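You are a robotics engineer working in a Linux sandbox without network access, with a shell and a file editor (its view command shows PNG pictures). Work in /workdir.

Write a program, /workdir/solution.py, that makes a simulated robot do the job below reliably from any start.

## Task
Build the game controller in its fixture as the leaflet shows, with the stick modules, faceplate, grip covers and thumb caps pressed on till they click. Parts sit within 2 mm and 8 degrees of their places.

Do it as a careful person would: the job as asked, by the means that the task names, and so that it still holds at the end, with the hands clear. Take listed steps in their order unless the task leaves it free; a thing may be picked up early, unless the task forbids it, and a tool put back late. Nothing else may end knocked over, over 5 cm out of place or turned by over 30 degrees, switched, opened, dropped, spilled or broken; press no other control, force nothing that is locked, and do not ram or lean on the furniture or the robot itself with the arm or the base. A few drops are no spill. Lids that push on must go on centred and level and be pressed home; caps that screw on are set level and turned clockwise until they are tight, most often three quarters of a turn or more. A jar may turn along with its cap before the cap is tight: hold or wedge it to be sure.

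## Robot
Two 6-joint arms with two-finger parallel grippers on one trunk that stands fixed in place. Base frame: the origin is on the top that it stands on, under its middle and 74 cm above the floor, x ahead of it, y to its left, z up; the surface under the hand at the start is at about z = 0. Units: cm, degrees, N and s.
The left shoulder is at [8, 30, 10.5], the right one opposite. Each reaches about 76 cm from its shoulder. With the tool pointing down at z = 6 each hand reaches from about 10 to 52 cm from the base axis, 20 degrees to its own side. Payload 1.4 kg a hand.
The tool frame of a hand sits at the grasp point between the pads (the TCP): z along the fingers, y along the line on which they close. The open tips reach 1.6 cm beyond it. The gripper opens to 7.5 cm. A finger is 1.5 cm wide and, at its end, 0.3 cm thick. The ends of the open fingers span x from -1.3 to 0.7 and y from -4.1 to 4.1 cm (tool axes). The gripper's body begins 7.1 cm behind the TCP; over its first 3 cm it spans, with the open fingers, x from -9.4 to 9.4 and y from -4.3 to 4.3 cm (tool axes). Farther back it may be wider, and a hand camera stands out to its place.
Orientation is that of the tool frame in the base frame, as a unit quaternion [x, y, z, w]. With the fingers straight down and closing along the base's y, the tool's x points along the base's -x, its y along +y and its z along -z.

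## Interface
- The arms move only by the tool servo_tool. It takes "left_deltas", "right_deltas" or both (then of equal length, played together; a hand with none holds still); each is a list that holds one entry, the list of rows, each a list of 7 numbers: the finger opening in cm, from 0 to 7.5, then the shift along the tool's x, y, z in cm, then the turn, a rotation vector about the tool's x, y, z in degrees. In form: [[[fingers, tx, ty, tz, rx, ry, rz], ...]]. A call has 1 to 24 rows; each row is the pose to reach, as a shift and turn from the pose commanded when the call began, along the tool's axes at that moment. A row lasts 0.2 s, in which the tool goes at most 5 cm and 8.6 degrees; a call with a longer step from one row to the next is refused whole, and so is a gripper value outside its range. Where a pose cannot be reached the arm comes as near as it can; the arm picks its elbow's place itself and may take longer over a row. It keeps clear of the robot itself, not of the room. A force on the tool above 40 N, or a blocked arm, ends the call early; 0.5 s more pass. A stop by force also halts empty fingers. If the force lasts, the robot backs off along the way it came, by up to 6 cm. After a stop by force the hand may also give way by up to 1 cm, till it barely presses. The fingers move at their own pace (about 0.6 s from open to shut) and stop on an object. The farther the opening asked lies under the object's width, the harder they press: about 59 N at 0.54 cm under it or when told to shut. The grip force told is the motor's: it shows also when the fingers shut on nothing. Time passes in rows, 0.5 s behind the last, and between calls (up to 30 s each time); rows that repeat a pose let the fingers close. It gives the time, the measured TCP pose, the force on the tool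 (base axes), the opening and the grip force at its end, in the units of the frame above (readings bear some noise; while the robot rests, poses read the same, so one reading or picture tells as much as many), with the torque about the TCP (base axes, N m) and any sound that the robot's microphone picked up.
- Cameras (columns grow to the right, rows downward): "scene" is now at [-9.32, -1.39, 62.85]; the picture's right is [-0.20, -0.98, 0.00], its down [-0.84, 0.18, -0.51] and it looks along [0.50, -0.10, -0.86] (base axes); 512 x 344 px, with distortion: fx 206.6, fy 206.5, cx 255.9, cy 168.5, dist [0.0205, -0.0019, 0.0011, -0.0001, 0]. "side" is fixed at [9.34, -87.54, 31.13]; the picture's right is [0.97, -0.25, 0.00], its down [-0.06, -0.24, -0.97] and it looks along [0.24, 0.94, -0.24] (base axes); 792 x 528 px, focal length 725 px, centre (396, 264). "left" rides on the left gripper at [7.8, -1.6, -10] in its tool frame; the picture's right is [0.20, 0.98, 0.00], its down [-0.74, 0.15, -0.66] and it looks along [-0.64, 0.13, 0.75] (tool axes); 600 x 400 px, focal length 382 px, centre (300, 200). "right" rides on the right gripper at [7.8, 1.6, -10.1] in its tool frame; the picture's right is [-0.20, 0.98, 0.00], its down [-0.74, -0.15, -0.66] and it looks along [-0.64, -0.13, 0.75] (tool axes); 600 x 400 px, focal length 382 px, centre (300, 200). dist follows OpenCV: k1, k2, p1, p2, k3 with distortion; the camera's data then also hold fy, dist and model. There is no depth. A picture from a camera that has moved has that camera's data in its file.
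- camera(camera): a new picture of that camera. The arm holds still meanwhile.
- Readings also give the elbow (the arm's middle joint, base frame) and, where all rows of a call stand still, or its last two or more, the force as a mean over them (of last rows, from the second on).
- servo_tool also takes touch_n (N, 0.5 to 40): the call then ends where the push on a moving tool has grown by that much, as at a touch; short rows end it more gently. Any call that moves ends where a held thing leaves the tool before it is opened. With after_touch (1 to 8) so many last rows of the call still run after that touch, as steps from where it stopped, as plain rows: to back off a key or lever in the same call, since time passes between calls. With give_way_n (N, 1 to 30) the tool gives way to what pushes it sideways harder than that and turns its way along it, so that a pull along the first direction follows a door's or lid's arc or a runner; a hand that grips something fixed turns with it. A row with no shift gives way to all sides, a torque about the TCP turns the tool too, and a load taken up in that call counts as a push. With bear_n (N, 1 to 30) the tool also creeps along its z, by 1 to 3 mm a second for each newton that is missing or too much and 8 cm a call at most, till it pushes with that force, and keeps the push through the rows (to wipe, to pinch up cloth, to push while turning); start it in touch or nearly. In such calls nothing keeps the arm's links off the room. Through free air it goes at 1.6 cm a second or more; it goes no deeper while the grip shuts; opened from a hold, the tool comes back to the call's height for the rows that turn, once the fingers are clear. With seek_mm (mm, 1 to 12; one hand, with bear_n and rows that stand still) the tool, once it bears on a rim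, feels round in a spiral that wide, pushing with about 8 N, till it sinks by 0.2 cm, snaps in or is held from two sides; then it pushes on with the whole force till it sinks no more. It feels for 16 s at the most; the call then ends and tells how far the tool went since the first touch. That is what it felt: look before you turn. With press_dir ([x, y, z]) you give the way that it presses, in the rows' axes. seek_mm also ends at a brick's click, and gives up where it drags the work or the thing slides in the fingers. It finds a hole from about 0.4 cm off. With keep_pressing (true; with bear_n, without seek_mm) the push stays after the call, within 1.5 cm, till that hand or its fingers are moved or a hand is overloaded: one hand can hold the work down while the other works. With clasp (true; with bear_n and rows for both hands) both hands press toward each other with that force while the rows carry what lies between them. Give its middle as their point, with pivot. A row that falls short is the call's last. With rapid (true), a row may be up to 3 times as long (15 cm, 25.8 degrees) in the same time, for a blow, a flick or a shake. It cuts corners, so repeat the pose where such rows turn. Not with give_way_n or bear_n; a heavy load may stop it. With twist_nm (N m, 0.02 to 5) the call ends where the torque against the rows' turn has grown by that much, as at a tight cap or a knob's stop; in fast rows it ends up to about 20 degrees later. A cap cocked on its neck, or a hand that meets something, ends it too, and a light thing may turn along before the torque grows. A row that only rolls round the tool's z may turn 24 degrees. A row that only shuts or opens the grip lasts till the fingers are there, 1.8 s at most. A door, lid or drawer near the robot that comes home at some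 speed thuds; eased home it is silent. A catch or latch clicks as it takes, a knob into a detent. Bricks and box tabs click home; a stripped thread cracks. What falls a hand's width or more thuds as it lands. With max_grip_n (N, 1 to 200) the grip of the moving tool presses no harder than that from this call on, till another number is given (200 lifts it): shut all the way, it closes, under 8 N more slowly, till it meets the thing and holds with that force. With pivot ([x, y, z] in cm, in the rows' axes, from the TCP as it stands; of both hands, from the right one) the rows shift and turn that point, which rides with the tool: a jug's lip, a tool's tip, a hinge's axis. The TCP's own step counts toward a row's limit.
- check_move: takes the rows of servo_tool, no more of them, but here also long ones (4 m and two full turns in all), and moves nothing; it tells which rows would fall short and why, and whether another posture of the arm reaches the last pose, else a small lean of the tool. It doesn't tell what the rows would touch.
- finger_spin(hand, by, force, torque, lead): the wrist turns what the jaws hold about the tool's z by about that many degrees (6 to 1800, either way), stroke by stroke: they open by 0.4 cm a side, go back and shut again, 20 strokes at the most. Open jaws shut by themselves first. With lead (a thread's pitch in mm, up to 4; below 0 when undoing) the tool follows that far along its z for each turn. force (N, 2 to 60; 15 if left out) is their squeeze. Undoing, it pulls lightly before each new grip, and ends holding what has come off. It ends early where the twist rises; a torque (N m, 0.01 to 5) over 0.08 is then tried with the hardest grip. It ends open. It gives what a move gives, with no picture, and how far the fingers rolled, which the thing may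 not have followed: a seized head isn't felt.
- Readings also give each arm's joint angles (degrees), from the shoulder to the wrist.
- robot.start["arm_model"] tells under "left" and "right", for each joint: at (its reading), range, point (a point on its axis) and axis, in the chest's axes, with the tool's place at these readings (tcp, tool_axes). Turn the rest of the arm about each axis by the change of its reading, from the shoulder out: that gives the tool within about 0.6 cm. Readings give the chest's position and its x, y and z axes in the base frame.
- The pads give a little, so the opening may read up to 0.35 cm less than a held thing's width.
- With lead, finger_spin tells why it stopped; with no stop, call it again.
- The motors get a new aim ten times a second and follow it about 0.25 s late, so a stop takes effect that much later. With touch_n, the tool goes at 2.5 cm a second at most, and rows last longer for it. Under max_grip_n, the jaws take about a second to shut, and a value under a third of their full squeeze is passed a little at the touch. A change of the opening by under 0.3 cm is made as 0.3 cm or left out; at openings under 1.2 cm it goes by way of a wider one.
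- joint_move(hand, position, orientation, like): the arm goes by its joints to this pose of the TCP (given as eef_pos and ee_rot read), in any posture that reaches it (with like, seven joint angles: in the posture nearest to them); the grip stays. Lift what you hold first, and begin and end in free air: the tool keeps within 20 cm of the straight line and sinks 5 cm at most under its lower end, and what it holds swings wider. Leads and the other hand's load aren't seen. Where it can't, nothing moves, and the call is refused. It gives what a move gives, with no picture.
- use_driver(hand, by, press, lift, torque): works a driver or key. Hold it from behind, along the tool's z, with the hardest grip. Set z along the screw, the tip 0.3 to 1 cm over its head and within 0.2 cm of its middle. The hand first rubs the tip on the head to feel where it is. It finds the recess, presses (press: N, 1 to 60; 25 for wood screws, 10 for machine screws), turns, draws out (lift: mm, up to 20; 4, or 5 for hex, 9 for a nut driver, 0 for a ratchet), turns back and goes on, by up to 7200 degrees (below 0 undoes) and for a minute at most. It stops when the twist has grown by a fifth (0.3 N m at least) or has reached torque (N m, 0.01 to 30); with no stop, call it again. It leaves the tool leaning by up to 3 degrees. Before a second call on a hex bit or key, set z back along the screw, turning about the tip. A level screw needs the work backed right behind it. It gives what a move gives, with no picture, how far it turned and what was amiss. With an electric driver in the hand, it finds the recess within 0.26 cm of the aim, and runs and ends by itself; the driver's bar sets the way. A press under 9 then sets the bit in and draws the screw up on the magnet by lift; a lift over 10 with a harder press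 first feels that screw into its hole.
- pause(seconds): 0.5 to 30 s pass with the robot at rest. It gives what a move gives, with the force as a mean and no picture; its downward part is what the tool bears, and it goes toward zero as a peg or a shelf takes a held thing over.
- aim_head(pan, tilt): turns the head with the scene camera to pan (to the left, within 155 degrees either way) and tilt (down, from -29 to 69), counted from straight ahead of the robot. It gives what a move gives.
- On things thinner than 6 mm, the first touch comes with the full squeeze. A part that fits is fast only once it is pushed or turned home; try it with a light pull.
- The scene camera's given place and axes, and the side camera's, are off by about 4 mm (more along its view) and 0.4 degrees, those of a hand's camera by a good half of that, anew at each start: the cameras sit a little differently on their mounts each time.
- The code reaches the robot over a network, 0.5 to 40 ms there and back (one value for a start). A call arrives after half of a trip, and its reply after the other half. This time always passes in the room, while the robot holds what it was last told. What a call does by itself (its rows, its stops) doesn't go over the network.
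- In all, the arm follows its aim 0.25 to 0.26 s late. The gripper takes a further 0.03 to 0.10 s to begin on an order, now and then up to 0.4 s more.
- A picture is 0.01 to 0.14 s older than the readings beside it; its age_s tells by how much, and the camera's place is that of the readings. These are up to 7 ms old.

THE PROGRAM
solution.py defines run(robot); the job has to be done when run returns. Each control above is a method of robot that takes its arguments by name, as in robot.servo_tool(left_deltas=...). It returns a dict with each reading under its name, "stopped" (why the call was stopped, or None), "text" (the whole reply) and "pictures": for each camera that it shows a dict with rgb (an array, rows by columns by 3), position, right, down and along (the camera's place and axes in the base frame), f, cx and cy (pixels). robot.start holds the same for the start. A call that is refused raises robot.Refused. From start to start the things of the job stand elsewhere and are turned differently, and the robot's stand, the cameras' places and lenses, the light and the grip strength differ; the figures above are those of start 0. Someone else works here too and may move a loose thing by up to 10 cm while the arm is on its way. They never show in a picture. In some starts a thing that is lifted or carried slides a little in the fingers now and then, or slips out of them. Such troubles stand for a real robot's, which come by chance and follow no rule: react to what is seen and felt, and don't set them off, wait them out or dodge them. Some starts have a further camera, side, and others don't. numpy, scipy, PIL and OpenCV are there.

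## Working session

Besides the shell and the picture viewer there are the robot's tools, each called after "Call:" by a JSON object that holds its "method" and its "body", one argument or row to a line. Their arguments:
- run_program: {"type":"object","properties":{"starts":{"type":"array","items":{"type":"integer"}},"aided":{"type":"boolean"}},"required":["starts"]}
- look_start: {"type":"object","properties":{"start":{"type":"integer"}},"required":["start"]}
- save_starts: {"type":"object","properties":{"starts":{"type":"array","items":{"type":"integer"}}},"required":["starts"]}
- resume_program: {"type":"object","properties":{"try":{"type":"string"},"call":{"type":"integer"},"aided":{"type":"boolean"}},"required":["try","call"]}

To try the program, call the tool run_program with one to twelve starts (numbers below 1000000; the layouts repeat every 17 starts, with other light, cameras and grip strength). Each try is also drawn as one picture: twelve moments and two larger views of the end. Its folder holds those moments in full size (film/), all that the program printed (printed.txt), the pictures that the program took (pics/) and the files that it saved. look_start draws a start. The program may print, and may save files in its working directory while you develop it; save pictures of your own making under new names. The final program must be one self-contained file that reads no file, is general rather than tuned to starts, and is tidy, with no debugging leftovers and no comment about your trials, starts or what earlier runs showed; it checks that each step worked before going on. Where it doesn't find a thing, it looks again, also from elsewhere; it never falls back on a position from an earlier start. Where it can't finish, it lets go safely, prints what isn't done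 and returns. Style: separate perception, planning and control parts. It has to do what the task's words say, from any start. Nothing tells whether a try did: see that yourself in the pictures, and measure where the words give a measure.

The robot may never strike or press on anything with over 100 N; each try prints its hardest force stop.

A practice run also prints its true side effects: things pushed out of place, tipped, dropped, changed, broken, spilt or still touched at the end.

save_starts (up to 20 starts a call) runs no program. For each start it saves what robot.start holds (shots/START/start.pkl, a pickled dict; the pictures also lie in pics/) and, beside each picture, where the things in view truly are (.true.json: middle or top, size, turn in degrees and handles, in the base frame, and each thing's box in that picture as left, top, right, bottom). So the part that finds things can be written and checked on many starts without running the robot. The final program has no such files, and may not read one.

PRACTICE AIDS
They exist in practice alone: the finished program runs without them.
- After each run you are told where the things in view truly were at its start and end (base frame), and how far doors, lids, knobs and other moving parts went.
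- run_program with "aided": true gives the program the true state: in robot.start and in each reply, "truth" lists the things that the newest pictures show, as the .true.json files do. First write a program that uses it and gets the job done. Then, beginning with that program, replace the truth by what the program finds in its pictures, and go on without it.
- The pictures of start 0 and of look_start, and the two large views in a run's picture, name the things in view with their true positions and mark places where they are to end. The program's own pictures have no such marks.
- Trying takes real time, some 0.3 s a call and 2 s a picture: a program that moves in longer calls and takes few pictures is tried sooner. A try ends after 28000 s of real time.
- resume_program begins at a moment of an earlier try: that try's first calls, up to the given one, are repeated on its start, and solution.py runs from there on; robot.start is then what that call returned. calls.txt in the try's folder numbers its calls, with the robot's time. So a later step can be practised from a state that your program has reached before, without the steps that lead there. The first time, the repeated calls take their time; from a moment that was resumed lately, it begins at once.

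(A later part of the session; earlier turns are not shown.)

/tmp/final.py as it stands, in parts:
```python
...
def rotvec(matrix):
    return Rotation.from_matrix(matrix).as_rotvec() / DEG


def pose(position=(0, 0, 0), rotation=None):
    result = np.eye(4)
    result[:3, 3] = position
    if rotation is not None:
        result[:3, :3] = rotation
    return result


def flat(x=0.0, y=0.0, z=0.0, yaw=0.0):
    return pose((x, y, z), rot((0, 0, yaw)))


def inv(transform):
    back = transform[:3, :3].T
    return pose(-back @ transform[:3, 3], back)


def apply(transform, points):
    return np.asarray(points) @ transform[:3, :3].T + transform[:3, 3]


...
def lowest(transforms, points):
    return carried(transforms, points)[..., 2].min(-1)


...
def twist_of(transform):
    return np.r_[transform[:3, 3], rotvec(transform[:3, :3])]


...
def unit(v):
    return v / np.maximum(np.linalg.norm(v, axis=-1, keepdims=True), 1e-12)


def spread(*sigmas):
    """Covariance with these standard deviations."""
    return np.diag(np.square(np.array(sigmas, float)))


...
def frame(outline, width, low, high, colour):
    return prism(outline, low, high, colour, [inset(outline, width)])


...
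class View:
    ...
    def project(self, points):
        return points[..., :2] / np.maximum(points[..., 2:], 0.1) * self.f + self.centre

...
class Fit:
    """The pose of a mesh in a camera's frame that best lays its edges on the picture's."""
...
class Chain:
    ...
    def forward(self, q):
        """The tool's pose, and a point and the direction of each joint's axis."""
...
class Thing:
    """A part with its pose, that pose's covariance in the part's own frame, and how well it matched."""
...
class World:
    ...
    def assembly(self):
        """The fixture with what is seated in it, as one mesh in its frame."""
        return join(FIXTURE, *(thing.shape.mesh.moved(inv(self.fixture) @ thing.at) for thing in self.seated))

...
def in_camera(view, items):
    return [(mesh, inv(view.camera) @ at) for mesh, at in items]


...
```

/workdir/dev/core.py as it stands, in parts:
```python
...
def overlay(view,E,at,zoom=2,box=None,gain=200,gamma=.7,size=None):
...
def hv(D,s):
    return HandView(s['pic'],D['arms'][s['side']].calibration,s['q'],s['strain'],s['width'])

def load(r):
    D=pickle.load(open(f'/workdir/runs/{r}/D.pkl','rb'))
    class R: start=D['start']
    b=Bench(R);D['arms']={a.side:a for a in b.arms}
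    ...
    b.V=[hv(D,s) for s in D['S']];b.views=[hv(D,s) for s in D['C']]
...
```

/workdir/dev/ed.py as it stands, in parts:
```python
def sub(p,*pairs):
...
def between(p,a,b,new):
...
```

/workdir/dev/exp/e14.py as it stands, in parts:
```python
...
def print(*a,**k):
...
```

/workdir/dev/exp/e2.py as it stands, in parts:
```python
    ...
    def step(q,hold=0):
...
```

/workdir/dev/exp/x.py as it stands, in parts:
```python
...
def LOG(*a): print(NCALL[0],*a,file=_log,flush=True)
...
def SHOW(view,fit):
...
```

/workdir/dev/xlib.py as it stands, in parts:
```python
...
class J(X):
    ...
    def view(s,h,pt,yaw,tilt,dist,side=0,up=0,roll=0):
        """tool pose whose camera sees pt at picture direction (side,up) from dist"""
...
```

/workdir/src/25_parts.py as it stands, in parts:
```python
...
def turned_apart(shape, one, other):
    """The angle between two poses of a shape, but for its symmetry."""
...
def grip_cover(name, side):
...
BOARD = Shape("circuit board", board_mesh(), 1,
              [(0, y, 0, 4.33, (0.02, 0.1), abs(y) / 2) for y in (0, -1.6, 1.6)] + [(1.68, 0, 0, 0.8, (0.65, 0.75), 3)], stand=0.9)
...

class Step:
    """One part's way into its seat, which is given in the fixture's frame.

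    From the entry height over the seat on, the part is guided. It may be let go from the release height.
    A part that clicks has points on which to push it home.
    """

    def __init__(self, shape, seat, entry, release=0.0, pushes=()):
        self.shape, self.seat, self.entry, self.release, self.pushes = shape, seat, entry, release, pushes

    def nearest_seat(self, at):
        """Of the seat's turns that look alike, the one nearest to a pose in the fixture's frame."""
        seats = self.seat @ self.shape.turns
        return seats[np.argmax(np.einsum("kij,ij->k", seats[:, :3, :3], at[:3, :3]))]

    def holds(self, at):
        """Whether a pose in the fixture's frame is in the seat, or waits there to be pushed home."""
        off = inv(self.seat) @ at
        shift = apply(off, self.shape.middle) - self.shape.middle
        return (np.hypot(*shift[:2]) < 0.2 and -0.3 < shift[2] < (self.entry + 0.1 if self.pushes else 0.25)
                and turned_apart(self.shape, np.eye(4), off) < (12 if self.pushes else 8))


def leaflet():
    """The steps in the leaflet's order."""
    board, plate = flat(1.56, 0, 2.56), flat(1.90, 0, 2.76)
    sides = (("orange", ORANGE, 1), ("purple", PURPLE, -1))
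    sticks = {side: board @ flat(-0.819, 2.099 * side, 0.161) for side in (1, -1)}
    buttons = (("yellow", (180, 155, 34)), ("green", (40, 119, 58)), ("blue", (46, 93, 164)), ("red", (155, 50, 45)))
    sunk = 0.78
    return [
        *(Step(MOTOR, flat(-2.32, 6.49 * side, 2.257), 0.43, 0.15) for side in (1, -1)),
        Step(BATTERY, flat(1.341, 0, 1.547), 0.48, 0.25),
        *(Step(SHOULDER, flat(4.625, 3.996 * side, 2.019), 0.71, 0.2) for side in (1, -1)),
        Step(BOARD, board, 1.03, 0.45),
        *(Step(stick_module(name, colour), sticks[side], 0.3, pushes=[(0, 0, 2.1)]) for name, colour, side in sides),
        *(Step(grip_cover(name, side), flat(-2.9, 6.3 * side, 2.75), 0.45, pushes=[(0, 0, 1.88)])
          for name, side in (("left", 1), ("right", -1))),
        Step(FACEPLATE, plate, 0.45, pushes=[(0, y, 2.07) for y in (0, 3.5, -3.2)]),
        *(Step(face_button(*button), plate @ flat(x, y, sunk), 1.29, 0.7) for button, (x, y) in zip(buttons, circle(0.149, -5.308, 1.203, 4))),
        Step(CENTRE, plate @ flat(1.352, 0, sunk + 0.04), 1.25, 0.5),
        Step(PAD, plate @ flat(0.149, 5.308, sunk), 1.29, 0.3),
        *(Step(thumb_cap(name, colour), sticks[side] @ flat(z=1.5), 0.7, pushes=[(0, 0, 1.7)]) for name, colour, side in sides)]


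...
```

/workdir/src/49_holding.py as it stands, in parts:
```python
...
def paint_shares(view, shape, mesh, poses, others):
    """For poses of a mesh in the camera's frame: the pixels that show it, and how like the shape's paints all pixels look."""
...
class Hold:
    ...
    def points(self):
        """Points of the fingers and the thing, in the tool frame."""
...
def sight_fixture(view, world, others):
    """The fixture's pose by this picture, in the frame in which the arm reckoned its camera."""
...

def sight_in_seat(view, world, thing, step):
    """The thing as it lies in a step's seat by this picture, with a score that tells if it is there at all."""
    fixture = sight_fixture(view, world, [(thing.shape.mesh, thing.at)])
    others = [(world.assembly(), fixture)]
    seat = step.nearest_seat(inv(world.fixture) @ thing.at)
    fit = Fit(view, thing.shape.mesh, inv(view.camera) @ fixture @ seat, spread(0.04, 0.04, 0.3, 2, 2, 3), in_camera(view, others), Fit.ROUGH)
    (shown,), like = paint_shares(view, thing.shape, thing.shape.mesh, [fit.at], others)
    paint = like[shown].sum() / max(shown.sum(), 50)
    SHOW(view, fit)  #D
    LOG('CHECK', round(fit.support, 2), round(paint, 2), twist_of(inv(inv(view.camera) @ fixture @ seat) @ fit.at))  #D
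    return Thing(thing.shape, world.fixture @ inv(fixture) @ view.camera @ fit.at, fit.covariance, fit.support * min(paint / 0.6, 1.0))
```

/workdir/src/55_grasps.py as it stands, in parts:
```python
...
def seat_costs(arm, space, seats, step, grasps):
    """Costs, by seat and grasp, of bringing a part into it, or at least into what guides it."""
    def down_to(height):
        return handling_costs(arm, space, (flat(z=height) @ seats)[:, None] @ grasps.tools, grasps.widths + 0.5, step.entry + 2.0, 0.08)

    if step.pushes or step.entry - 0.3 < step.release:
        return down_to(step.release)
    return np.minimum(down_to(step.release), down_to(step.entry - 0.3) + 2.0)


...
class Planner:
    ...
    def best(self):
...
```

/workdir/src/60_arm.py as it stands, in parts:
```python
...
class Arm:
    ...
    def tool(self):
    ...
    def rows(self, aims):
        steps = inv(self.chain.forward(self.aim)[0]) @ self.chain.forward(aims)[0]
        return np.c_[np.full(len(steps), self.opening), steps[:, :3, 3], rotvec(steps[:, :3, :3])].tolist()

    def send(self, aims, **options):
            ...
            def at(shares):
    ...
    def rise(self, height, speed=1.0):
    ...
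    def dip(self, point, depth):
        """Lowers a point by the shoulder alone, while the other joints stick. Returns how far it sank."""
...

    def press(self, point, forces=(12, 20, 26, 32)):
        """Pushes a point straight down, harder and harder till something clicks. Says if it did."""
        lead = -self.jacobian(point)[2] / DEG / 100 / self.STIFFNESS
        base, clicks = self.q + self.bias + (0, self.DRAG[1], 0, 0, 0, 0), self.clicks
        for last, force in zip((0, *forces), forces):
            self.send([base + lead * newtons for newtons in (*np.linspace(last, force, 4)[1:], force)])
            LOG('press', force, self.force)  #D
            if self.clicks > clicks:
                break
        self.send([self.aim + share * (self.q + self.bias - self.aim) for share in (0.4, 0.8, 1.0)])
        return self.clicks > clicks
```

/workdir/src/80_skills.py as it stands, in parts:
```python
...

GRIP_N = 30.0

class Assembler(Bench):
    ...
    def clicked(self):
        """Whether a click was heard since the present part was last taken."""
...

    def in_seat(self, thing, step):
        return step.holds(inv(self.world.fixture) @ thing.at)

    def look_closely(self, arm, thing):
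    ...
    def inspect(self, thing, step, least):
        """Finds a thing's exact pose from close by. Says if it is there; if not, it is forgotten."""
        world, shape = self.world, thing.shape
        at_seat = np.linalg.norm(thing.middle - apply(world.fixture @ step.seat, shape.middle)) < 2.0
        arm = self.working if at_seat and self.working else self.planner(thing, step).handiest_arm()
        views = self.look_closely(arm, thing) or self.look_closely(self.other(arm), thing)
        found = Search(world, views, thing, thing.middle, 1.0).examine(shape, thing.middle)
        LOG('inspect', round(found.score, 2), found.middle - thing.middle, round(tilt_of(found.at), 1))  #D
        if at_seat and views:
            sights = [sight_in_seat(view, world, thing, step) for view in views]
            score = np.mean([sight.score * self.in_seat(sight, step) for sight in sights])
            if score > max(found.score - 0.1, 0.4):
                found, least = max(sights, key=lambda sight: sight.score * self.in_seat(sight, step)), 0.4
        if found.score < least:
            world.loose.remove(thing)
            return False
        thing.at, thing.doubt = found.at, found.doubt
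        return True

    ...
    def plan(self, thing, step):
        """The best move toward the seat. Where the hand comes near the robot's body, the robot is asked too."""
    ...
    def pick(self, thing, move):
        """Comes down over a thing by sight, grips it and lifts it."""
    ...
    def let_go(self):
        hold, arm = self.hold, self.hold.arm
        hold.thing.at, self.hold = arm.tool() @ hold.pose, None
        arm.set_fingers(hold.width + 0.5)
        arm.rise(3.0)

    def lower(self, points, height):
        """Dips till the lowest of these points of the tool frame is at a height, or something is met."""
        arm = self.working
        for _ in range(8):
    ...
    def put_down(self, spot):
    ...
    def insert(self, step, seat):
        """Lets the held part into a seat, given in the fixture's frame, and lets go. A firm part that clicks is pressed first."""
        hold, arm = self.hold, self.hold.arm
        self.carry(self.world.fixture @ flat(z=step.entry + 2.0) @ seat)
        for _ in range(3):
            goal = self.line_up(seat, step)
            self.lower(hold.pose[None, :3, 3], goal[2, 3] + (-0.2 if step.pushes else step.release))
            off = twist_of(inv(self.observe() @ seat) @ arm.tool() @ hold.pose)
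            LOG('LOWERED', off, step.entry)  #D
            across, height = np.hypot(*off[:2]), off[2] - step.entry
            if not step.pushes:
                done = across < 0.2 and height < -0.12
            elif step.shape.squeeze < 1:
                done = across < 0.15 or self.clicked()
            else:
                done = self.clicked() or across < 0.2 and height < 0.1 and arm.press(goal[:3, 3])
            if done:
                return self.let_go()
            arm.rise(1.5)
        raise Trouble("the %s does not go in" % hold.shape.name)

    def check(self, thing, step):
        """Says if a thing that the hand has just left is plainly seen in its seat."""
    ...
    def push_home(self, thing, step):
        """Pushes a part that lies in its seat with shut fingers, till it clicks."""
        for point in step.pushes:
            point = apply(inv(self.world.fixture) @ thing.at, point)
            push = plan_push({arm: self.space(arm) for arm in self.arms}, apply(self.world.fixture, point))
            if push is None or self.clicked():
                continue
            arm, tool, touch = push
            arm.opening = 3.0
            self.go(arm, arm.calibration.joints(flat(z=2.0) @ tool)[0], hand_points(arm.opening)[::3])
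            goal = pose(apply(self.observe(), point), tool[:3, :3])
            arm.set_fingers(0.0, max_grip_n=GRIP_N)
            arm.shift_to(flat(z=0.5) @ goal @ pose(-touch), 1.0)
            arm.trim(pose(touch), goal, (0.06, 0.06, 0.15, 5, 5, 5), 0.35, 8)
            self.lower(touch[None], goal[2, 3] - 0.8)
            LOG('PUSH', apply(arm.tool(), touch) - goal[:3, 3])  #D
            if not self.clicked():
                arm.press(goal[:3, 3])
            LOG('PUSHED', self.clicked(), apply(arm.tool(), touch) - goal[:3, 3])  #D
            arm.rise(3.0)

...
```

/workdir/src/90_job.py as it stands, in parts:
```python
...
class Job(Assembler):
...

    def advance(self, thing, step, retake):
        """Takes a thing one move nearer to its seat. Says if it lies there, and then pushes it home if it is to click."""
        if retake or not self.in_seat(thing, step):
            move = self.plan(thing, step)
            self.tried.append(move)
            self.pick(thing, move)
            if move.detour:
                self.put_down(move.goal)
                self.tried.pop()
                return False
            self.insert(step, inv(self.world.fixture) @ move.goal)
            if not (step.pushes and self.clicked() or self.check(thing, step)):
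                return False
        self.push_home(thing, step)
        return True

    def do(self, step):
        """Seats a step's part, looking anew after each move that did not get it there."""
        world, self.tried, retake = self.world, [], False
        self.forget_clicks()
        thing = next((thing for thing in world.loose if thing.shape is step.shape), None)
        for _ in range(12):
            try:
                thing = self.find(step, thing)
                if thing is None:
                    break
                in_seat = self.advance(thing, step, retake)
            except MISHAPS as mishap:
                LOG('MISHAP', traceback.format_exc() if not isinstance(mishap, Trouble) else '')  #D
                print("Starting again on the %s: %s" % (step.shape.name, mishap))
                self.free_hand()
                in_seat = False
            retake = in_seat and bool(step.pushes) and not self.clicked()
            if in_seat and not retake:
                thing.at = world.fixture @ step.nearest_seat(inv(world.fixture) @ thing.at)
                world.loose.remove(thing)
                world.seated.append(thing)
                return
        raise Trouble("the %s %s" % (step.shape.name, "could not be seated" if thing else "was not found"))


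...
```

```bash
cd /workdir/dev; cat > /tmp/e.py <<'EOF'
from ed import *
sub('60_arm.py','''        steps = inv(self.chain.forward(self.aim)[0]) @ self.chain.forward(aims)[0]
        return np.c_[np.full(len(steps), self.opening), steps[:, :3, 3], rotvec(steps[:, :3, :3])].tolist()
''','''        """The robot's rows for joint aims. Their rotation vectors go on smoothly beyond half a turn."""
        steps = inv(self.chain.forward(self.aim)[0]) @ self.chain.forward(aims)[0]
        vectors = rotvec(steps[:, :3, :3])
        for before, vector in zip(vectors, vectors[1:]):
            vector += 360 * unit(vector) * np.round((before - vector) @ unit(vector) / 360)
        return np.c_[np.full(len(steps), self.opening), steps[:, :3, 3], vectors].tolist()
''')
between('25_parts.py','class Step:','def leaflet','''class Step:
    """One part's way into its seat. Poses are given in the fixture's frame.

    From the entry height over the seat on, the part is guided. It may be let go from the release
    height; if it has none, it has to be pressed till it clicks. The pushes are points to press on.
    """

    def __init__(self, shape, seat, entry, release=None, pushes=None):
        self.shape, self.seat, self.entry = shape, seat, entry
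        self.clicks, self.release = release is None, release or 0.0
        self.pushes = pushes or [(0, 0, shape.extent[2])]

    def nearest_seat(self, at):
        """Of the seat's turns that look alike, the one nearest to a pose."""
        seats = self.seat @ self.shape.turns
        return seats[np.argmax(np.einsum("kij,ij->k", seats[:, :3, :3], at[:3, :3]))]

    def offsets(self, at):
        """How far a pose is beside the seat, above it and turned from it."""
        off = inv(self.seat) @ at
        return np.hypot(*off[:2, 3]), off[2, 3], turned_apart(self.shape, np.eye(4), off)

    def guides(self, at):
        """Whether a part in this pose would go home if pushed."""
        beside, above, turned = self.offsets(at)
        return beside < 0.25 and -0.3 < above < self.entry + (0.1 if self.clicks else -0.05) and turned < (12 if self.clicks else 20)

    def holds(self, at):
        """Whether a part in this pose is home."""
        beside, above, turned = self.offsets(at)
        return beside < 0.2 and abs(above) < 0.25 and turned < 8


''')
sub('25_parts.py','Step(BOARD, board, 1.03, 0.45),','Step(BOARD, board, 1.03, 0.45, [(1.68, 0, 0.99)]),',
'sticks[side], 0.3, pushes=[(0, 0, 2.1)])','sticks[side], 0.3)',
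'''        *(Step(grip_cover(name, side), flat(-2.9, 6.3 * side, 2.75), 0.45, pushes=[(0, 0, 1.88)])
          for name, side in (("left", 1), ("right", -1))),
''','''        *(Step(grip_cover(name, side), flat(-2.9, 6.3 * side, 2.75), 0.45) for name, side in (("left", 1), ("right", -1))),
''','0.7, pushes=[(0, 0, 1.7)])','0.7)','1.29, 0.7) for','1.29, 0.6) for')
sub('55_grasps.py','if step.pushes or step.entry - 0.3','if step.clicks or step.entry - 0.3')
between('49_holding.py','def sight_in_seat',None,'''def sight_in_seat(view, world, thing, step):
    """The thing as it lies in a step's seat by this picture, home or stuck on the way, with a score that tells if it is there at all."""
    shape, fixture = thing.shape, sight_fixture(view, world, [(thing.shape.mesh, thing.at)])
    others, seat = [(world.assembly(), fixture)], inv(view.camera) @ fixture @ step.nearest_seat(inv(world.fixture) @ thing.at)
    sights = []
    for height in np.arange(0, step.entry - 0.15, 0.45):
        across, lean = (0.08, min(7, 15 / shape.size)) if height else (0.04, 2)
        fit = Fit(view, shape.mesh, seat @ flat(z=height), spread(across, across, 0.3, lean, lean, 3), in_camera(view, others), Fit.ROUGH)
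        (shown,), like = paint_shares(view, shape, shape.mesh, [fit.at], others)
        paint = like[shown].sum() / max(shown.sum(), 50)
        score = fit.support * min(paint / 0.6, 1.0) - 0.08 * (height > 0)
        sights.append(Thing(shape, world.fixture @ inv(fixture) @ view.camera @ fit.at, fit.covariance, score))
        if score >= max(sight.score for sight in sights): best = fit, paint  #D
    SHOW(view, best[0]); LOG('CHECK', round(best[0].support, 2), round(best[1], 2), twist_of(inv(seat) @ best[0].at), np.array([sight.score for sight in sights]))  #D
    return max(sights, key=lambda sight: sight.score)
''')
sub('80_skills.py','''    def in_seat(self, thing, step):
        return step.holds(inv(self.world.fixture) @ thing.at)
''','''    def is_guided(self, thing, step):
        return step.guides(inv(self.world.fixture) @ thing.at)

    def is_home(self, thing, step):
        return self.clicked() if step.clicks else step.holds(inv(self.world.fixture) @ thing.at)
''','self.in_seat(','self.is_guided(',
'''        arm = self.working
        for _ in range(8):
            left = lowest(arm.tool(), points) - height
            depth = np.clip(left, 0.35, 0.5)
            if left < 0.12 or arm.dip(apply(arm.tool(), points.mean(0)), depth) < 0.5 * depth:
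                break
''','''        arm, stalled = self.working, False
        for _ in range(9):
            left = lowest(arm.tool(), points) - height
            if left < 0.12:
                break
            depth = np.clip(left, 0.35, 0.5)
            stalls = arm.dip(apply(arm.tool(), points.mean(0)), depth + 0.3 * stalled) < 0.5 * depth
            if stalls and (stalled or left < 0.35):
                break
            stalled = stalls
''',
'(-0.2 if step.pushes else step.release)','(-0.2 if step.clicks else step.release)','            if not step.pushes:','            if not step.clicks:',
'''"""Pushes a part that lies in its seat with shut fingers, till it clicks."""''','''"""Pushes down on a part in its seat with shut fingers: till it clicks, or lightly if it is not to click."""''',
'''            if push is None or self.clicked():
''','''            if push is None or self.is_home(thing, step):
''','goal[2, 3] - 0.8)','goal[2, 3] - step.entry - 0.2)',
'''            if not self.clicked():
                arm.press(goal[:3, 3])
''','''            if not self.is_home(thing, step):
                arm.press(goal[:3, 3], CLICK_FORCES if step.clicks else (6,))
''','and arm.press(goal[:3, 3])','and arm.press(goal[:3, 3], CLICK_FORCES)','GRIP_N = 30.0','GRIP_N, CLICK_FORCES = 30.0, (12, 20, 26, 32)',
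'''            arm.rise(3.0)

    def set_aside''','''            arm.rise(3.0)
            if not step.clicks:
                self.check(thing, step)

    def set_aside''')
sub('60_arm.py','forces=(12, 20, 26, 32)','forces')
between('90_job.py','    def advance(','    def do(','''    def advance(self, thing, step, retake):
        """Takes a thing one move nearer to its seat. Says if it got there, and then pushes it home if need be."""
        if not self.is_guided(thing, step) or retake and not self.is_home(thing, step):
            move = self.plan(thing, step)
            self.tried.append(move)
            self.pick(thing, move)
            if move.detour:
                self.put_down(move.goal)
                self.tried.pop()
                return False
            self.insert(step, inv(self.world.fixture) @ move.goal)
            if not (step.clicks and self.clicked() or self.check(thing, step)):
                return False
        self.push_home(thing, step)
        return True

''')
sub('90_job.py','''in_seat = self.advance''','arrived = self.advance','in_seat = False','arrived = False',
'''            retake = in_seat and bool(step.pushes) and not self.clicked()
            if in_seat and not retake:
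''','''            retake = arrived
            if arrived and self.is_home(thing, step):
''')
EOF
PYTHONPATH=. python3 /tmp/e.py; ./mk2.sh x e14; cd ../runs; for a in "025_start36 4" "025_start56 4" "025_start52 1" "025_start42 15" "025_start42 4" ; do set -- $a; echo "## $a"; sed -n "/===== $2 /,/===== $(($2+1)) /p" $1/log.txt | grep -E "inspect|SEARCHED|MOVE|follow|hold|leant|PRINT" | cut -c1-200; done; grep -h missing 025*/log.txt; grep -h "PRINT" 025*/log.txt | cut -d: -f2 | sort | uniq -c; grep -h ">>" 025*/log.txt | grep -v -E "fall short|snap" | cut -c1-150
```

```text
## 025_start36 4
363 inspect 0.22 [-0.79  1.49  0.  ] 0.0
372 SEARCHED 13 [] [(array([24.64,  2.11,  1.2 ]), 0.38), (array([24.91,  2.31,  1.2 ]), 0.34), (array([38.73, -2.36,  0.29]), 0.33), (array([26.68,  2.21,  1.55]), 0.28), (array([24.47, -1.01,  1.55]
380 inspect 0.26 [-0.85 -2.18 -0.  ] 0.0
386 inspect 0.23 [-0.7  -0.07 -0.01] 0.0
392 inspect 0.29 [0.95 1.95 2.14] 15.0
419 SEARCHED 25 [array([ 16.81, -20.06,   0.78])] []
427 inspect 0.78 [0.08 0.04 0.02] 0.1
428 MOVE right 4.7 [ 16.9  -20.02   0.8 ] pitch -10 w 1.33 gap 0.8 2 
429 MOVE right 4.9 [ 16.9  -20.02   0.8 ] pitch -10 w 1.33 gap 0.8 0 
432 follow 0.65 [ 0.07  0.1  -2.17  0.24 -0.78 -0.98]
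435 follow 0.65 [ 0.08  0.2  -0.    0.14 -1.24  0.32]
443 hold 0.61 [-0.11 -0.04 -0.13 -0.3  -0.57  0.14]
## 025_start56 4
402 inspect 0.0 [-1.32 -2.44 -0.02] 0.0
408 inspect 0.25 [-0.07 -1.29 -0.48] 90.0
414 inspect 0.19 [ 0.47 -0.54  0.  ] 0.0
474 SEARCHED None [array([ 25.9 , -28.5 ,   0.79])] []
482 inspect 0.72 [0.02 0.08 0.01] 0.0
482 MOVE right 1.3 [ 25.92 -28.42   0.8 ] pitch -10 w 1.33 gap 7.2 0 
485 follow 0.75 [ 0.03  0.09 -2.43  0.3  -0.57  0.67]
488 follow 0.69 [-0.03  0.13 -0.01  0.23 -0.48 -0.12]
491 hold 0.72 [-0.01 -0.02  0.01 -0.14  0.34 -0.11]
## 025_start52 1
523 inspect -0.07 [-0.6   1.99 -0.03] 90.0
532 inspect 0.02 [ 1.9  -1.31  0.23] 46.0
538 inspect 0.03 [ 1.86 -3.22  0.23] 46.0
587 SEARCHED None [array([43.36, 24.82,  0.71])] []
595 inspect 0.75 [-0.16  0.05 -0.  ] 0.0
595 MOVE left 5.7 [43.2  24.86  0.71] pitch -10 w 1.6 gap 12.8 0 [15.28 -0.27]
598 follow 0.73 [-0.22  0.07 -2.94  0.16  0.4   1.43]
602 follow 0.64 [ 0.04 -0.12 -0.27  0.08  0.07 -0.31]
606 hold 0.64 [-0.09  0.01 -0.01 -0.11 -0.24  0.12]
626 inspect 0.67 [ 0.13  0.01 -0.15] 0.0
626 MOVE right 1.6 [15.23 -0.14  0.72] pitch 0 w 1.6 gap 6.9 0 
629 follow 0.69 [ 0.05  0.03 -1.99  0.38 -0.14 -0.15]
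632 follow 0.64 [ 0.06  0.06  0.02  0.5  -0.21 -0.18]
635 hold 0.64 [-0.02 -0.02 -0.02 -0.08 -0.29 -0.21]
## 025_start42 15
1099 inspect 0.4 [-0.02  0.02  0.02] 0.0
1144 SEARCHED 13 [array([26.15, -3.6 ,  0.78])] []
1150 inspect 0.54 [ 0.07 -0.07 -0.  ] 0.1
1150 MOVE left 2.5 [26.22 -3.67  0.78] pitch 0 w 0.84 gap 10.8 0 
1153 follow 0.6 [ 0.02 -0.07 -2.02 -0.05 -0.1  -1.57]
1156 follow 0.55 [-0.   -0.07 -0.24  0.08 -0.06  0.19]
1164 hold 0.76 [ 0.12  0.01  0.2   0.03 -0.44  0.12]
## 025_start42 4
398 inspect 0.74 [-0.02 -0.04  0.01] 0.1
398 MOVE left 5.6 [30.92 20.64  0.8 ] pitch 0 w 1.33 gap 11.4 0 [15.25 -0.  ]
401 follow 0.77 [ 0.    0.02 -2.49  0.11 -0.12 -0.27]
404 follow 0.64 [-0.04  0.05  0.01 -0.09 -0.23 -0.11]
406 hold 0.47 [ 0.04 -0.01  0.   -0.04 -1.    0.2 ]
422 inspect 0.7 [-0.03 -0.09 -0.13] 0.1
422 MOVE left 0.8 [15.3   0.38  0.8 ] pitch -10 w 1.33 gap 6.0 0 
425 follow 0.67 [-0.07 -0.05 -2.68  0.12  0.03  0.06]
428 follow 0.65 [ 0.02 -0.15 -0.13 -0.25 -0.13 -0.3 ]
432 hold 0.67 [-0.01  0.    0.07 -0.   -0.29  0.1 ]
459 inspect 0.03 [-2.78 -2.27 -0.41] 179.8
148 missing ['purple thumb cap']
153 missing []
262 missing ['rumble motor', 'direction pad']
160 missing ['shoulder button']
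      1  the fingers missed the shoulder button
      3  the left arm has no free way
     17  the right arm has no free way
      1  the shoulder button is not seen where it was
1157   >> the left forearm leant on something, up to 9 N
159   >> right hand out of reach, approached as far as the arm can: row 15 (row 15: the arm would meet the robot's body; short by 0.6 cm and 1.0 degre
525   >> left hand out of reach, approached as far as the arm can: row 1 (row 1: the arm would meet the robot's body; short by 0.3 cm and 2.0 degrees)
1136   >> left hand out of reach, approached as far as the arm can: row 3 (row 3: joint 4 at its end (1 is at the shoulder); short by 1.1 cm and 0.0 d
1143   >> left hand out of reach, approached as far as the arm can: row 1 (row 1: joint 4 at its end (1 is at the shoulder); short by 0.5 cm and 0.0 d
1316   >> left hand out of reach, approached as far as the arm can: row 3 (row 3: joint 4 at its end (1 is at the shoulder); short by 1.0 cm and 0.0 d
1323   >> left hand out of reach, approached as far as the arm can: row 1 (row 1: joint 4 at its end (1 is at the shoulder); short by 0.5 cm and 0.0 d
1330   >> left hand out of reach, approached as far as the arm can: row 1 (row 1: joint 4 at its end (1 is at the shoulder); short by 0.7 cm and 0.0 d
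1337   >> left hand out of reach, approached as far as the arm can: row 1 (row 1: joint 4 at its end (1 is at the shoulder); short by 0.8 cm and 0.0 d
1344   >> left hand out of reach, approached as far as the arm can: row 1 (row 1: joint 4 at its end (1 is at the shoulder); short by 0.7 cm and 0.0 d
1351   >> left hand out of reach, approached as far as the arm can: row 1 (row 1: joint 4 at its end (1 is at the shoulder); short by 0.7 cm and 0.0 d
1358   >> left hand out of reach, approached as far as the arm can: row 1 (row 1: joint 4 at its end (1 is at the shoulder); short by 0.7 cm and 0.0 d
1365   >> left hand out of reach, approached as far as the arm can: row 1 (row 1: joint 4 at its end (1 is at the shoulder); short by 0.7 cm and 0.0 d
1372   >> left hand out of reach, approached as far as the arm can: row 1 (row 1: joint 4 at its end (1 is at the shoulder); short by 0.8 cm and 0.0 d
1379   >> left hand out of reach, approached as far as the arm can: row 1 (row 1: joint 4 at its end (1 is at the shoulder); short by 0.7 cm and 0.0 d
1386   >> left hand out of reach, approached as far as the arm can: row 1 (row 1: joint 4 at its end (1 is at the shoulder); short by 0.8 cm and 0.0 d
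1393   >> left hand out of reach, approached as far as the arm can: row 1 (row 1: joint 4 at its end (1 is at the shoulder); short by 0.8 cm and 0.0 d
1400   >> left hand out of reach, approached as far as the arm can: row 1 (row 1: joint 4 at its end (1 is at the shoulder); short by 0.9 cm and 0.0 d
1407   >> left hand out of reach, approached as far as the arm can: row 1 (row 1: joint 4 at its end (1 is at the shoulder); short by 0.8 cm and 0.0 d
1414   >> left hand out of reach, approached as far as the arm can: row 1 (row 1: joint 4 at its end (1 is at the shoulder); short by 0.8 cm and 0.0 d
1421   >> left hand out of reach, approached as far as the arm can: row 1 (row 1: joint 4 at its end (1 is at the shoulder); short by 0.8 cm and 0.0 d
1428   >> left hand out of reach, approached as far as the arm can: row 1 (row 1: joint 4 at its end (1 is at the shoulder); short by 0.8 cm and 0.0 d
1435   >> left hand out of reach, approached as far as the arm can: row 1 (row 1: joint 4 at its end (1 is at the shoulder); short by 0.8 cm and 0.0 d
1442   >> left hand out of reach, approached as far as the arm can: row 1 (row 1: joint 4 at its end (1 is at the shoulder); short by 0.8 cm and 0.0 d
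1449   >> left hand out of reach, approached as far as the arm can: row 1 (row 1: joint 4 at its end (1 is at the shoulder); short by 0.9 cm and 0.0 d
1456   >> left hand out of reach, approached as far as the arm can: row 1 (row 1: joint 4 at its end (1 is at the shoulder); short by 0.8 cm and 0.0 d
1463   >> left hand out of reach, approached as far as the arm can: row 1 (row 1: joint 4 at its end (1 is at the shoulder); short by 0.8 cm and 0.0 d
1470   >> left hand out of reach, approached as far as the arm can: row 1 (row 1: joint 4 at its end (1 is at the shoulder); short by 0.7 cm and 0.0 d
1477   >> left hand out of reach, approached as far as the arm can: row 1 (row 1: joint 4 at its end (1 is at the shoulder); short by 0.8 cm and 0.0 d
1484   >> left hand out of reach, approached as far as the arm can: row 1 (row 1: joint 4 at its end (1 is at the shoulder); short by 0.7 cm and 0.0 d
1491   >> left hand out of reach, approached as far as the arm can: row 1 (row 1: joint 4 at its end (1 is at the shoulder); short by 0.9 cm and 0.0 d
1498   >> left hand out of reach, approached as far as the arm can: row 1 (row 1: joint 4 at its end (1 is at the shoulder); short by 0.9 cm and 0.0 d
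1505   >> left hand out of reach, approached as far as the arm can: row 1 (row 1: joint 4 at its end (1 is at the shoulder); short by 0.9 cm and 0.0 d
149   >> right hand out of reach, approached as far as the arm can: row 2 (row 2: joint 4 at its end (1 is at the shoulder); short by 1.1 cm and 0.0 d
156   >> right hand out of reach, approached as far as the arm can: row 2 (row 2: joint 4 at its end (1 is at the shoulder); short by 1.1 cm and 0.0 d
163   >> right hand out of reach, approached as far as the arm can: row 2 (row 2: joint 4 at its end (1 is at the shoulder); short by 0.8 cm and 0.0 d
170   >> right hand out of reach, approached as far as the arm can: row 2 (row 2: joint 4 at its end (1 is at the shoulder); short by 0.8 cm and 0.0 d
177   >> right hand out of reach, approached as far as the arm can: row 3 (row 3: joint 4, 6 at its end (1 is at the shoulder); short by 1.1 cm and 0.
184   >> right hand out of reach, approached as far as the arm can: row 2 (row 2: joint 4, 6 at its end (1 is at the shoulder); short by 1.0 cm and 0.
191   >> right hand out of reach, approached as far as the arm can: row 2 (row 2: joint 4, 6 at its end (1 is at the shoulder); short by 1.0 cm and 1.
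198   >> right hand out of reach, approached as far as the arm can: row 2 (row 2: joint 4, 6 at its end (1 is at the shoulder); short by 0.9 cm and 1.
205   >> right hand out of reach, approached as far as the arm can: row 2 (row 2: joint 4, 6 at its end (1 is at the shoulder); short by 0.9 cm and 1.
212   >> right hand out of reach, approached as far as the arm can: row 2 (row 2: joint 4, 6 at its end (1 is at the shoulder); short by 1.0 cm and 1.
219   >> right hand out of reach, approached as far as the arm can: row 2 (row 2: joint 4, 6 at its end (1 is at the shoulder); short by 1.1 cm and 0.
226   >> right hand out of reach, approached as far as the arm can: row 2 (row 2: joint 4, 6 at its end (1 is at the shoulder); short by 1.0 cm and 1.
233   >> right hand out of reach, approached as far as the arm can: row 2 (row 2: joint 4, 6 at its end (1 is at the shoulder); short by 1.0 cm and 1.
240   >> right hand out of reach, approached as far as the arm can: row 2 (row 2: joint 4, 6 at its end (1 is at the shoulder); short by 1.1 cm and 0.
247   >> right hand out of reach, approached as far as the arm can: row 2 (row 2: joint 4, 6 at its end (1 is at the shoulder); short by 0.9 cm and 0.
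254   >> right hand out of reach, approached as far as the arm can: row 2 (row 2: joint 4, 6 at its end (1 is at the shoulder); short by 1.1 cm and 1.
261   >> right hand out of reach, approached as far as the arm can: row 2 (row 2: joint 4, 6 at its end (1 is at the shoulder); short by 1.1 cm and 0.
268   >> right hand out of reach, approached as far as the arm can: row 2 (row 2: joint 4, 6 at its end (1 is at the shoulder); short by 1.1 cm and 1.
275   >> right hand out of reach, approached as far as the arm can: row 2 (row 2: joint 4, 6 at its end (1 is at the shoulder); short by 1.0 cm and 1.
282   >> right hand out of reach, approached as far as the arm can: row 2 (row 2: joint 4, 6 at its end (1 is at the shoulder); short by 1.0 cm and 1.
289   >> right hand out of reach, approached as far as the arm can: row 2 (row 2: joint 4, 6 at its end (1 is at the shoulder); short by 1.1 cm and 0.
296   >> right hand out of reach, approached as far as the arm can: row 2 (row 2: joint 4, 6 at its end (1 is at the shoulder); short by 1.1 cm and 0.
303   >> right hand out of reach, approached as far as the arm can: row 2 (row 2: joint 4, 6 at its end (1 is at the shoulder); short by 1.0 cm and 0.
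310   >> right hand out of reach, approached as far as the arm can: row 2 (row 2: joint 4, 6 at its end (1 is at the shoulder); short by 1.1 cm and 1.
317   >> right hand out of reach, approached as far as the arm can: row 2 (row 2: joint 4, 6 at its end (1 is at the shoulder); short by 1.1 cm and 0.
324   >> right hand out of reach, approached as far as the arm can: row 2 (row 2: joint 4, 6 at its end (1 is at the shoulder); short by 1.1 cm and 1.
331   >> right hand out of reach, approached as far as the arm can: row 2 (row 2: joint 4, 6 at its end (1 is at the shoulder); short by 1.1 cm and 0.
338   >> right hand out of reach, approached as far as the arm can: row 2 (row 2: joint 4, 6 at its end (1 is at the shoulder); short by 1.1 cm and 1.
345   >> right hand out of reach, approached as far as the arm can: row 2 (row 2: joint 4, 6 at its end (1 is at the shoulder); short by 1.1 cm and 1.
352   >> right hand out of reach, approached as far as the arm can: row 2 (row 2: joint 4, 6 at its end (1 is at the shoulder); short by 1.1 cm and 1.
359   >> right hand out of reach, approached as far as the arm can: row 2 (row 2: joint 4, 6 at its end (1 is at the shoulder); short by 1.1 cm and 1.
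366   >> right hand out of reach, approached as far as the arm can: row 2 (row 2: joint 4, 6 at its end (1 is at the shoulder); short by 1.1 cm and 1.
373   >> right hand out of reach, approached as far as the arm can: row 1 (row 1: joint 4, 6 at its end (1 is at the shoulder); short by 0.4 cm and 1.
380   >> right hand out of reach, approached as far as the arm can: row 1 (row 1: joint 4, 6 at its end (1 is at the shoulder); short by 0.5 cm and 1.
387   >> right hand out of reach, approached as far as the arm can: row 1 (row 1: joint 4, 6 at its end (1 is at the shoulder); short by 0.4 cm and 0.
394   >> right hand out of reach, approached as far as the arm can: row 1 (row 1: joint 4, 6 at its end (1 is at the shoulder); short by 0.5 cm and 1.
401   >> right hand out of reach, approached as far as the arm can: row 2 (row 2: joint 4, 6 at its end (1 is at the shoulder); short by 1.1 cm and 1.
408   >> right hand out of reach, approached as far as the arm can: row 2 (row 2: joint 4, 6 at its end (1 is at the shoulder); short by 1.2 cm and 1.
415   >> right hand out of reach, approached as far as the arm can: row 1 (row 1: joint 4, 6 at its end (1 is at the shoulder); short by 0.6 cm and 0.
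422   >> right hand out of reach, approached as far as the arm can: row 1 (row 1: joint 4, 6 at its end (1 is at the shoulder); short by 0.6 cm and 0.
429   >> right hand out of reach, approached as far as the arm can: row 1 (row 1: joint 4, 6 at its end (1 is at the shoulder); short by 0.6 cm and 0.
436   >> right hand out of reach, approached as far as the arm can: row 1 (row 1: joint 4, 6 at its end (1 is at the shoulder); short by 0.6 cm and 0.
443   >> right hand out of reach, approached as far as the arm can: row 1 (row 1: joint 4, 6 at its end (1 is at the shoulder); short by 0.6 cm and 0.
736   >> left hand out of reach, approached as far as the arm can: row 3 (row 3: joint 4 at its end (1 is at the shoulder); short by 0.6 cm and 0.0 de
743   >> left hand out of reach, approached as far as the arm can: row 2 (row 2: joint 4 at its end (1 is at the shoulder); short by 1.1 cm and 0.0 de
750   >> left hand out of reach, approached as far as the arm can: row 1 (row 1: joint 4 at its end (1 is at the shoulder); short by 0.6 cm and 0.0 de
757   >> left hand out of reach, approached as far as the arm can: row 1 (row 1: joint 4 at its end (1 is at the shoulder); short by 0.6 cm and 0.0 de
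764   >> left hand out of reach, approached as far as the arm can: row 1 (row 1: joint 4 at its end (1 is at the shoulder); short by 0.7 cm and 0.0 de
771   >> left hand out of reach, approached as far as the arm can: row 1 (row 1: joint 4 at its end (1 is at the shoulder); short by 0.7 cm and 0.0 de
778   >> left hand out of reach, approached as far as the arm can: row 1 (row 1: joint 4 at its end (1 is at the shoulder); short by 0.6 cm and 0.0 de
785   >> left hand out of reach, approached as far as the arm can: row 1 (row 1: joint 4 at its end (1 is at the shoulder); short by 0.6 cm and 0.0 de
792   >> left hand out of reach, approached as far as the arm can: row 1 (row 1: joint 4 at its end (1 is at the shoulder); short by 0.6 cm and 0.0 de
799   >> left hand out of reach, approached as far as the arm can: row 1 (row 1: joint 4 at its end (1 is at the shoulder); short by 0.6 cm and 0.0 de
806   >> left hand out of reach, approached as far as the arm can: row 1 (row 1: joint 4 at its end (1 is at the shoulder); short by 0.6 cm and 0.0 de
813   >> left hand out of reach, approached as far as the arm can: row 1 (row 1: joint 4 at its end (1 is at the shoulder); short by 0.7 cm and 0.0 de
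820   >> left hand out of reach, approached as far as the arm can: row 1 (row 1: joint 4 at its end (1 is at the shoulder); short by 0.7 cm and 0.0 de
827   >> left hand out of reach, approached as far as the arm can: row 1 (row 1: joint 4 at its end (1 is at the shoulder); short by 0.7 cm and 0.0 de
834   >> left hand out of reach, approached as far as the arm can: row 1 (row 1: joint 4 at its end (1 is at the shoulder); short by 0.7 cm and 0.0 de
841   >> left hand out of reach, approached as far as the arm can: row 1 (row 1: joint 4 at its end (1 is at the shoulder); short by 0.8 cm and 0.0 de
848   >> left hand out of reach, approached as far as the arm can: row 1 (row 1: joint 4 at its end (1 is at the shoulder); short by 0.7 cm and 0.0 de
855   >> left hand out of reach, approached as far as the arm can: row 1 (row 1: joint 4 at its end (1 is at the shoulder); short by 0.7 cm and 0.0 de
862   >> left hand out of reach, approached as far as the arm can: row 1 (row 1: joint 4 at its end (1 is at the shoulder); short by 0.7 cm and 0.0 de
869   >> left hand out of reach, approached as far as the arm can: row 1 (row 1: joint 4 at its end (1 is at the shoulder); short by 0.7 cm and 0.0 de
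876   >> left hand out of reach, approached as far as the arm can: row 1 (row 1: joint 4 at its end (1 is at the shoulder); short by 0.7 cm and 0.0 de
883   >> left hand out of reach, approached as far as the arm can: row 1 (row 1: joint 4 at its end (1 is at the shoulder); short by 0.7 cm and 0.0 de
890   >> left hand out of reach, approached as far as the arm can: row 1 (row 1: joint 4 at its end (1 is at the shoulder); short by 0.6 cm and 0.0 de
897   >> left hand out of reach, approached as far as the arm can: row 1 (row 1: joint 4 at its end (1 is at the shoulder); short by 0.9 cm and 0.0 de
904   >> left hand out of reach, approached as far as the arm can: row 1 (row 1: the arm can't take that pose from this posture; short by 0.7 cm and 0
911   >> left hand out of reach, approached as far as the arm can: row 1 (row 1: joint 4 at its end (1 is at the shoulder); short by 0.8 cm and 0.0 de
918   >> left hand out of reach, approached as far as the arm can: row 1 (row 1: the arm can't take that pose from this posture; short by 0.7 cm and 0
925   >> left hand out of reach, approached as far as the arm can: row 1 (row 1: joint 4 at its end (1 is at the shoulder); short by 0.8 cm and 0.0 de
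932   >> left hand out of reach, approached as far as the arm can: row 1 (row 1: the arm can't take that pose from this posture; short by 0.9 cm and 0
939   >> left hand out of reach, approached as far as the arm can: row 1 (row 1: joint 4 at its end (1 is at the shoulder); short by 0.8 cm and 0.0 de
1178   >> left hand out of reach, approached as far as the arm can: row 2 (row 2: joint 4 at its end (1 is at the shoulder); short by 1.1 cm and 0.0 d
1185   >> left hand out of reach, approached as far as the arm can: row 2 (row 2: joint 4 at its end (1 is at the shoulder); short by 1.1 cm and 0.0 d
1192   >> left hand out of reach, approached as far as the arm can: row 2 (row 2: joint 4 at its end (1 is at the shoulder); short by 1.2 cm and 0.0 d
1199   >> left hand out of reach, approached as far as the arm can: row 1 (row 1: joint 4 at its end (1 is at the shoulder); short by 0.6 cm and 0.0 d
1206   >> left hand out of reach, approached as far as the arm can: row 1 (row 1: joint 4 at its end (1 is at the shoulder); short by 0.7 cm and 0.0 d
1213   >> left hand out of reach, approached as far as the arm can: row 1 (row 1: joint 4 at its end (1 is at the shoulder); short by 0.7 cm and 0.0 d
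1220   >> left hand out of reach, approached as far as the arm can: row 1 (row 1: joint 4 at its end (1 is at the shoulder); short by 0.8 cm and 0.0 d
1227   >> left hand out of reach, approached as far as the arm can: row 1 (row 1: joint 4 at its end (1 is at the shoulder); short by 0.8 cm and 0.0 d
1234   >> left hand out of reach, approached as far as the arm can: row 1 (row 1: joint 4 at its end (1 is at the shoulder); short by 0.7 cm and 0.0 d
1241   >> left hand out of reach, approached as far as the arm can: row 1 (row 1: joint 4 at its end (1 is at the shoulder); short by 0.8 cm and 0.0 d
1248   >> left hand out of reach, approached as far as the arm can: row 1 (row 1: joint 4 at its end (1 is at the shoulder); short by 0.7 cm and 0.0 d
1255   >> left hand out of reach, approached as far as the arm can: row 1 (row 1: joint 4 at its end (1 is at the shoulder); short by 0.8 cm and 0.0 d
1262   >> left hand out of reach, approached as far as the arm can: row 1 (row 1: joint 4 at its end (1 is at the shoulder); short by 0.8 cm and 0.0 d
1269   >> left hand out of reach, approached as far as the arm can: row 1 (row 1: the arm can't take that pose from this posture; short by 0.7 cm and 
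1276   >> left hand out of reach, approached as far as the arm can: row 1 (row 1: joint 4 at its end (1 is at the shoulder); short by 0.9 cm and 0.0 d
1283   >> left hand out of reach, approached as far as the arm can: row 1 (row 1: the arm can't take that pose from this posture; short by 0.9 cm and 
1290   >> left hand out of reach, approached as far as the arm can: row 1 (row 1: joint 4 at its end (1 is at the shoulder); short by 0.8 cm and 0.0 d
1297   >> left hand out of reach, approached as far as the arm can: row 1 (row 1: the arm can't take that pose from this posture; short by 0.8 cm and 
1304   >> left hand out of reach, approached as far as the arm can: row 1 (row 1: the arm can't take that pose from this posture; short by 0.8 cm and 
1311   >> left hand out of reach, approached as far as the arm can: row 1 (row 1: the arm can't take that pose from this posture; short by 0.8 cm and 
1318   >> left hand out of reach, approached as far as the arm can: row 1 (row 1: the arm can't take that pose from this posture; short by 0.8 cm and 
1325   >> left hand out of reach, approached as far as the arm can: row 1 (row 1: the arm can't take that pose from this posture; short by 0.8 cm and 
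1332   >> left hand out of reach, approached as far as the arm can: row 1 (row 1: the arm can't take that pose from this posture; short by 0.8 cm and 
1339   >> left hand out of reach, approached as far as the arm can: row 1 (row 1: the arm can't take that pose from this posture; short by 0.8 cm and 
1346   >> left hand out of reach, approached as far as the arm can: row 1 (row 1: joint 4 at its end (1 is at the shoulder); short by 1.0 cm and 0.0 d
1353   >> left hand out of reach, approached as far as the arm can: row 1 (row 1: the arm can't take that pose from this posture; short by 0.9 cm and 
1360   >> left hand out of reach, approached as far as the arm can: row 1 (row 1: the arm can't take that pose from this posture; short by 0.8 cm and 
1367   >> left hand out of reach, approached as far as the arm can: row 1 (row 1: the arm can't take that pose from this posture; short by 0.9 cm and 
1374   >> left hand out of reach, approached as far as the arm can: row 1 (row 1: joint 4 at its end (1 is at the shoulder); short by 0.9 cm and 0.0 d
```

```bash
cd /workdir/runs; for a in "025_start36 3" "025_start56 3" ; do set -- $a; echo "## $a"; sed -n "/===== $2 /,/===== $(($2+1)) /p" $1/log.txt | grep -E "inspect|SEARCHED|MOVE|follow|hold|grip|leant|PRINT" | cut -c1-160; done; grep -h " inspect" 025*/log.txt | awk '{printf "%s ",$3}' | tr ' ' '\n' | sort -n | tr '\n' ' '; cd ../dev; cat > /tmp/t.py <<'EOF'
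from core import *
b=load('025_start36');D=b.D
for s in D['sends']:
    if 1154<=s['call']<=1158:
        a=D['arms'][s['side']];f=a.chain.forward(s['q1']);print(s['call'],s['side'],s['q0'].round(),s['q1'].round(),f[0][:3,3].round(),f[1][2:4].round().tolist())
print(D['backdrop'][20,::-10][:12])
b=load('025_start42');D=b.D
V=[hv(D,s) for s in D['shots'] if 1093<=s['call']<=1099 or 1145<=s['call']<=1150]
o=[]
for v in V:
    c=v.project(apply(inv(v.camera),(26.2,-3.6,.8)));r=70
    o.append(overlay(v,[],[],box=(c[0]-r,c[1]-r,c[0]+r,c[1]+r),size=330))
cv2.imwrite('v/s.png',np.hstack(o))
EOF
PYTHONPATH=. python3 /tmp/t.py
```

```text
## 025_start36 3
305 inspect 0.75 [-0.06 -0.09 -0.  ] 0.2
305 MOVE left 6.0 [48.26 -1.46  0.79] pitch 20 w 1.33 gap 19.1 0 
308 follow 0.43 [ 0.2  -0.11 -1.93 -0.69 -0.7  -0.5 ]
308 PRINT Starting again on the shoulder button: the shoulder button is not seen where it was
318 inspect 0.79 [ 0.05 -0.   -0.01] 0.2
318 MOVE right 9.0 [48.31 -1.46  0.78] pitch 20 w 2.42 gap 19.6 0 
321 follow 0.61 [ 0.07  0.19 -1.6   0.66 -1.02 -0.42]
326 follow 0.51 [ 0.17  0.23  0.53  0.82 -1.13  0.41]
332 grip 2.3 2.42 26.1
333 hold 0.63 [ 0.04 -0.01 -0.06  0.05 -2.   -0.01]
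## 025_start56 3
315 inspect 0.6 [-0.01  0.12 -0.01] 0.1
315 MOVE left 6.0 [35.16 11.41  1.18] pitch 20 w 1.33 gap 18.8 0 
318 follow 0.46 [-0.09 -0.16 -2.03 -0.04 -0.37  0.34]
321 follow 0.54 [-0.03 -0.06 -0.15 -0.1  -0.27 -0.52]
327 grip 1.27 1.33 27.2
328 hold 0.35 [-0.04  0.01  0.03  0.2  -0.86 -0.15]
328 PRINT Starting again on the shoulder button: the fingers missed the shoulder button
336 inspect 0.7 [ 0.2  -0.07  0.05] 0.0
336 MOVE left 5.8 [35.3  11.23  1.19] pitch -10 w 1.33 gap 18.7 0 [20.   -0.25]
339 follow 0.51 [-0.28 -0.08 -2.34  0.3  -0.05 -0.11]
343 follow 0.52 [ 0.13  0.11  0.04 -0.15 -0.42  0.35]
349 grip 1.27 1.33 27.6
350 hold 0.55 [ 0.13  0.    0.02 -0.09 -0.19  0.32]
370 inspect 0.77 [ 0.06 -0.18 -0.13] 0.1
370 MOVE right 0.8 [20.32 -0.24  0.8 ] pitch -10 w 1.33 gap 7.0 0 
373 follow 0.61 [-0.11 -0.04 -2.67  0.08  0.2  -0.36]
376 follow 0.62 [ 0.03 -0.06 -0.11 -0.04  0.11  0.67]
378 grip 1.27 1.33 26.4
379 hold 0.62 [ 0.03 -0.03  0.08 -0.16 -0.23 -0.31]
-0.07 0.0 0.02 0.03 0.03 0.19 0.22 0.23 0.25 0.26 0.26 0.29 0.33 0.34 0.4 0.44 0.45 0.52 0.54 0.55 0.55 0.57 0.58 0.6 0.61 0.63 0.65 0.66 0.66 0.67 0.68 0.68 0.69 0.7 0.7 0.7 0.7 0.7 0.7 0.71 0.71 0.71 0.72 0.72 0.73 0.73 0.74 0.74 0.75 0.75 0.75 0.75 0.75 0.75 0.76 0.76 0.77 0.77 0.77 0.77 0.78 0.79 0.79 0.8 0.8 0.8 0.82 0.82 0.82 0.82 0.83 0.83 0.83 0.83 0.83 0.83 0.83 0.83 0.84 0.84 0.84 0.84 0.85 0.85 0.85 0.86 0.86 0.86 0.87 0.87 0.87 0.87 0.87 0.87 0.88 0.88 0.88 0.88 0.88 0.88 0.89 0.89 0.89 0.9 0.9 0.9 0.9 0.91 0.91 0.91 0.91 0.92 0.92 0.92 0.92 0.93 0.93 Traceback (most recent call last):
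  File "/tmp/t.py", line 1, in <module>
    from core import *
  File "/workdir/dev/core.py", line 3, in <module>
    exec(compile(open(_f).read(),_f,'exec'))
    ~~~~^^^^^^^^^^^^^^^^^^^^^^^^^^^^^^^^^^^^
  File "/workdir/src/10_geometry.py", line 6, in <module>
    import cv2
ModuleNotFoundError: No module named 'cv2'
```

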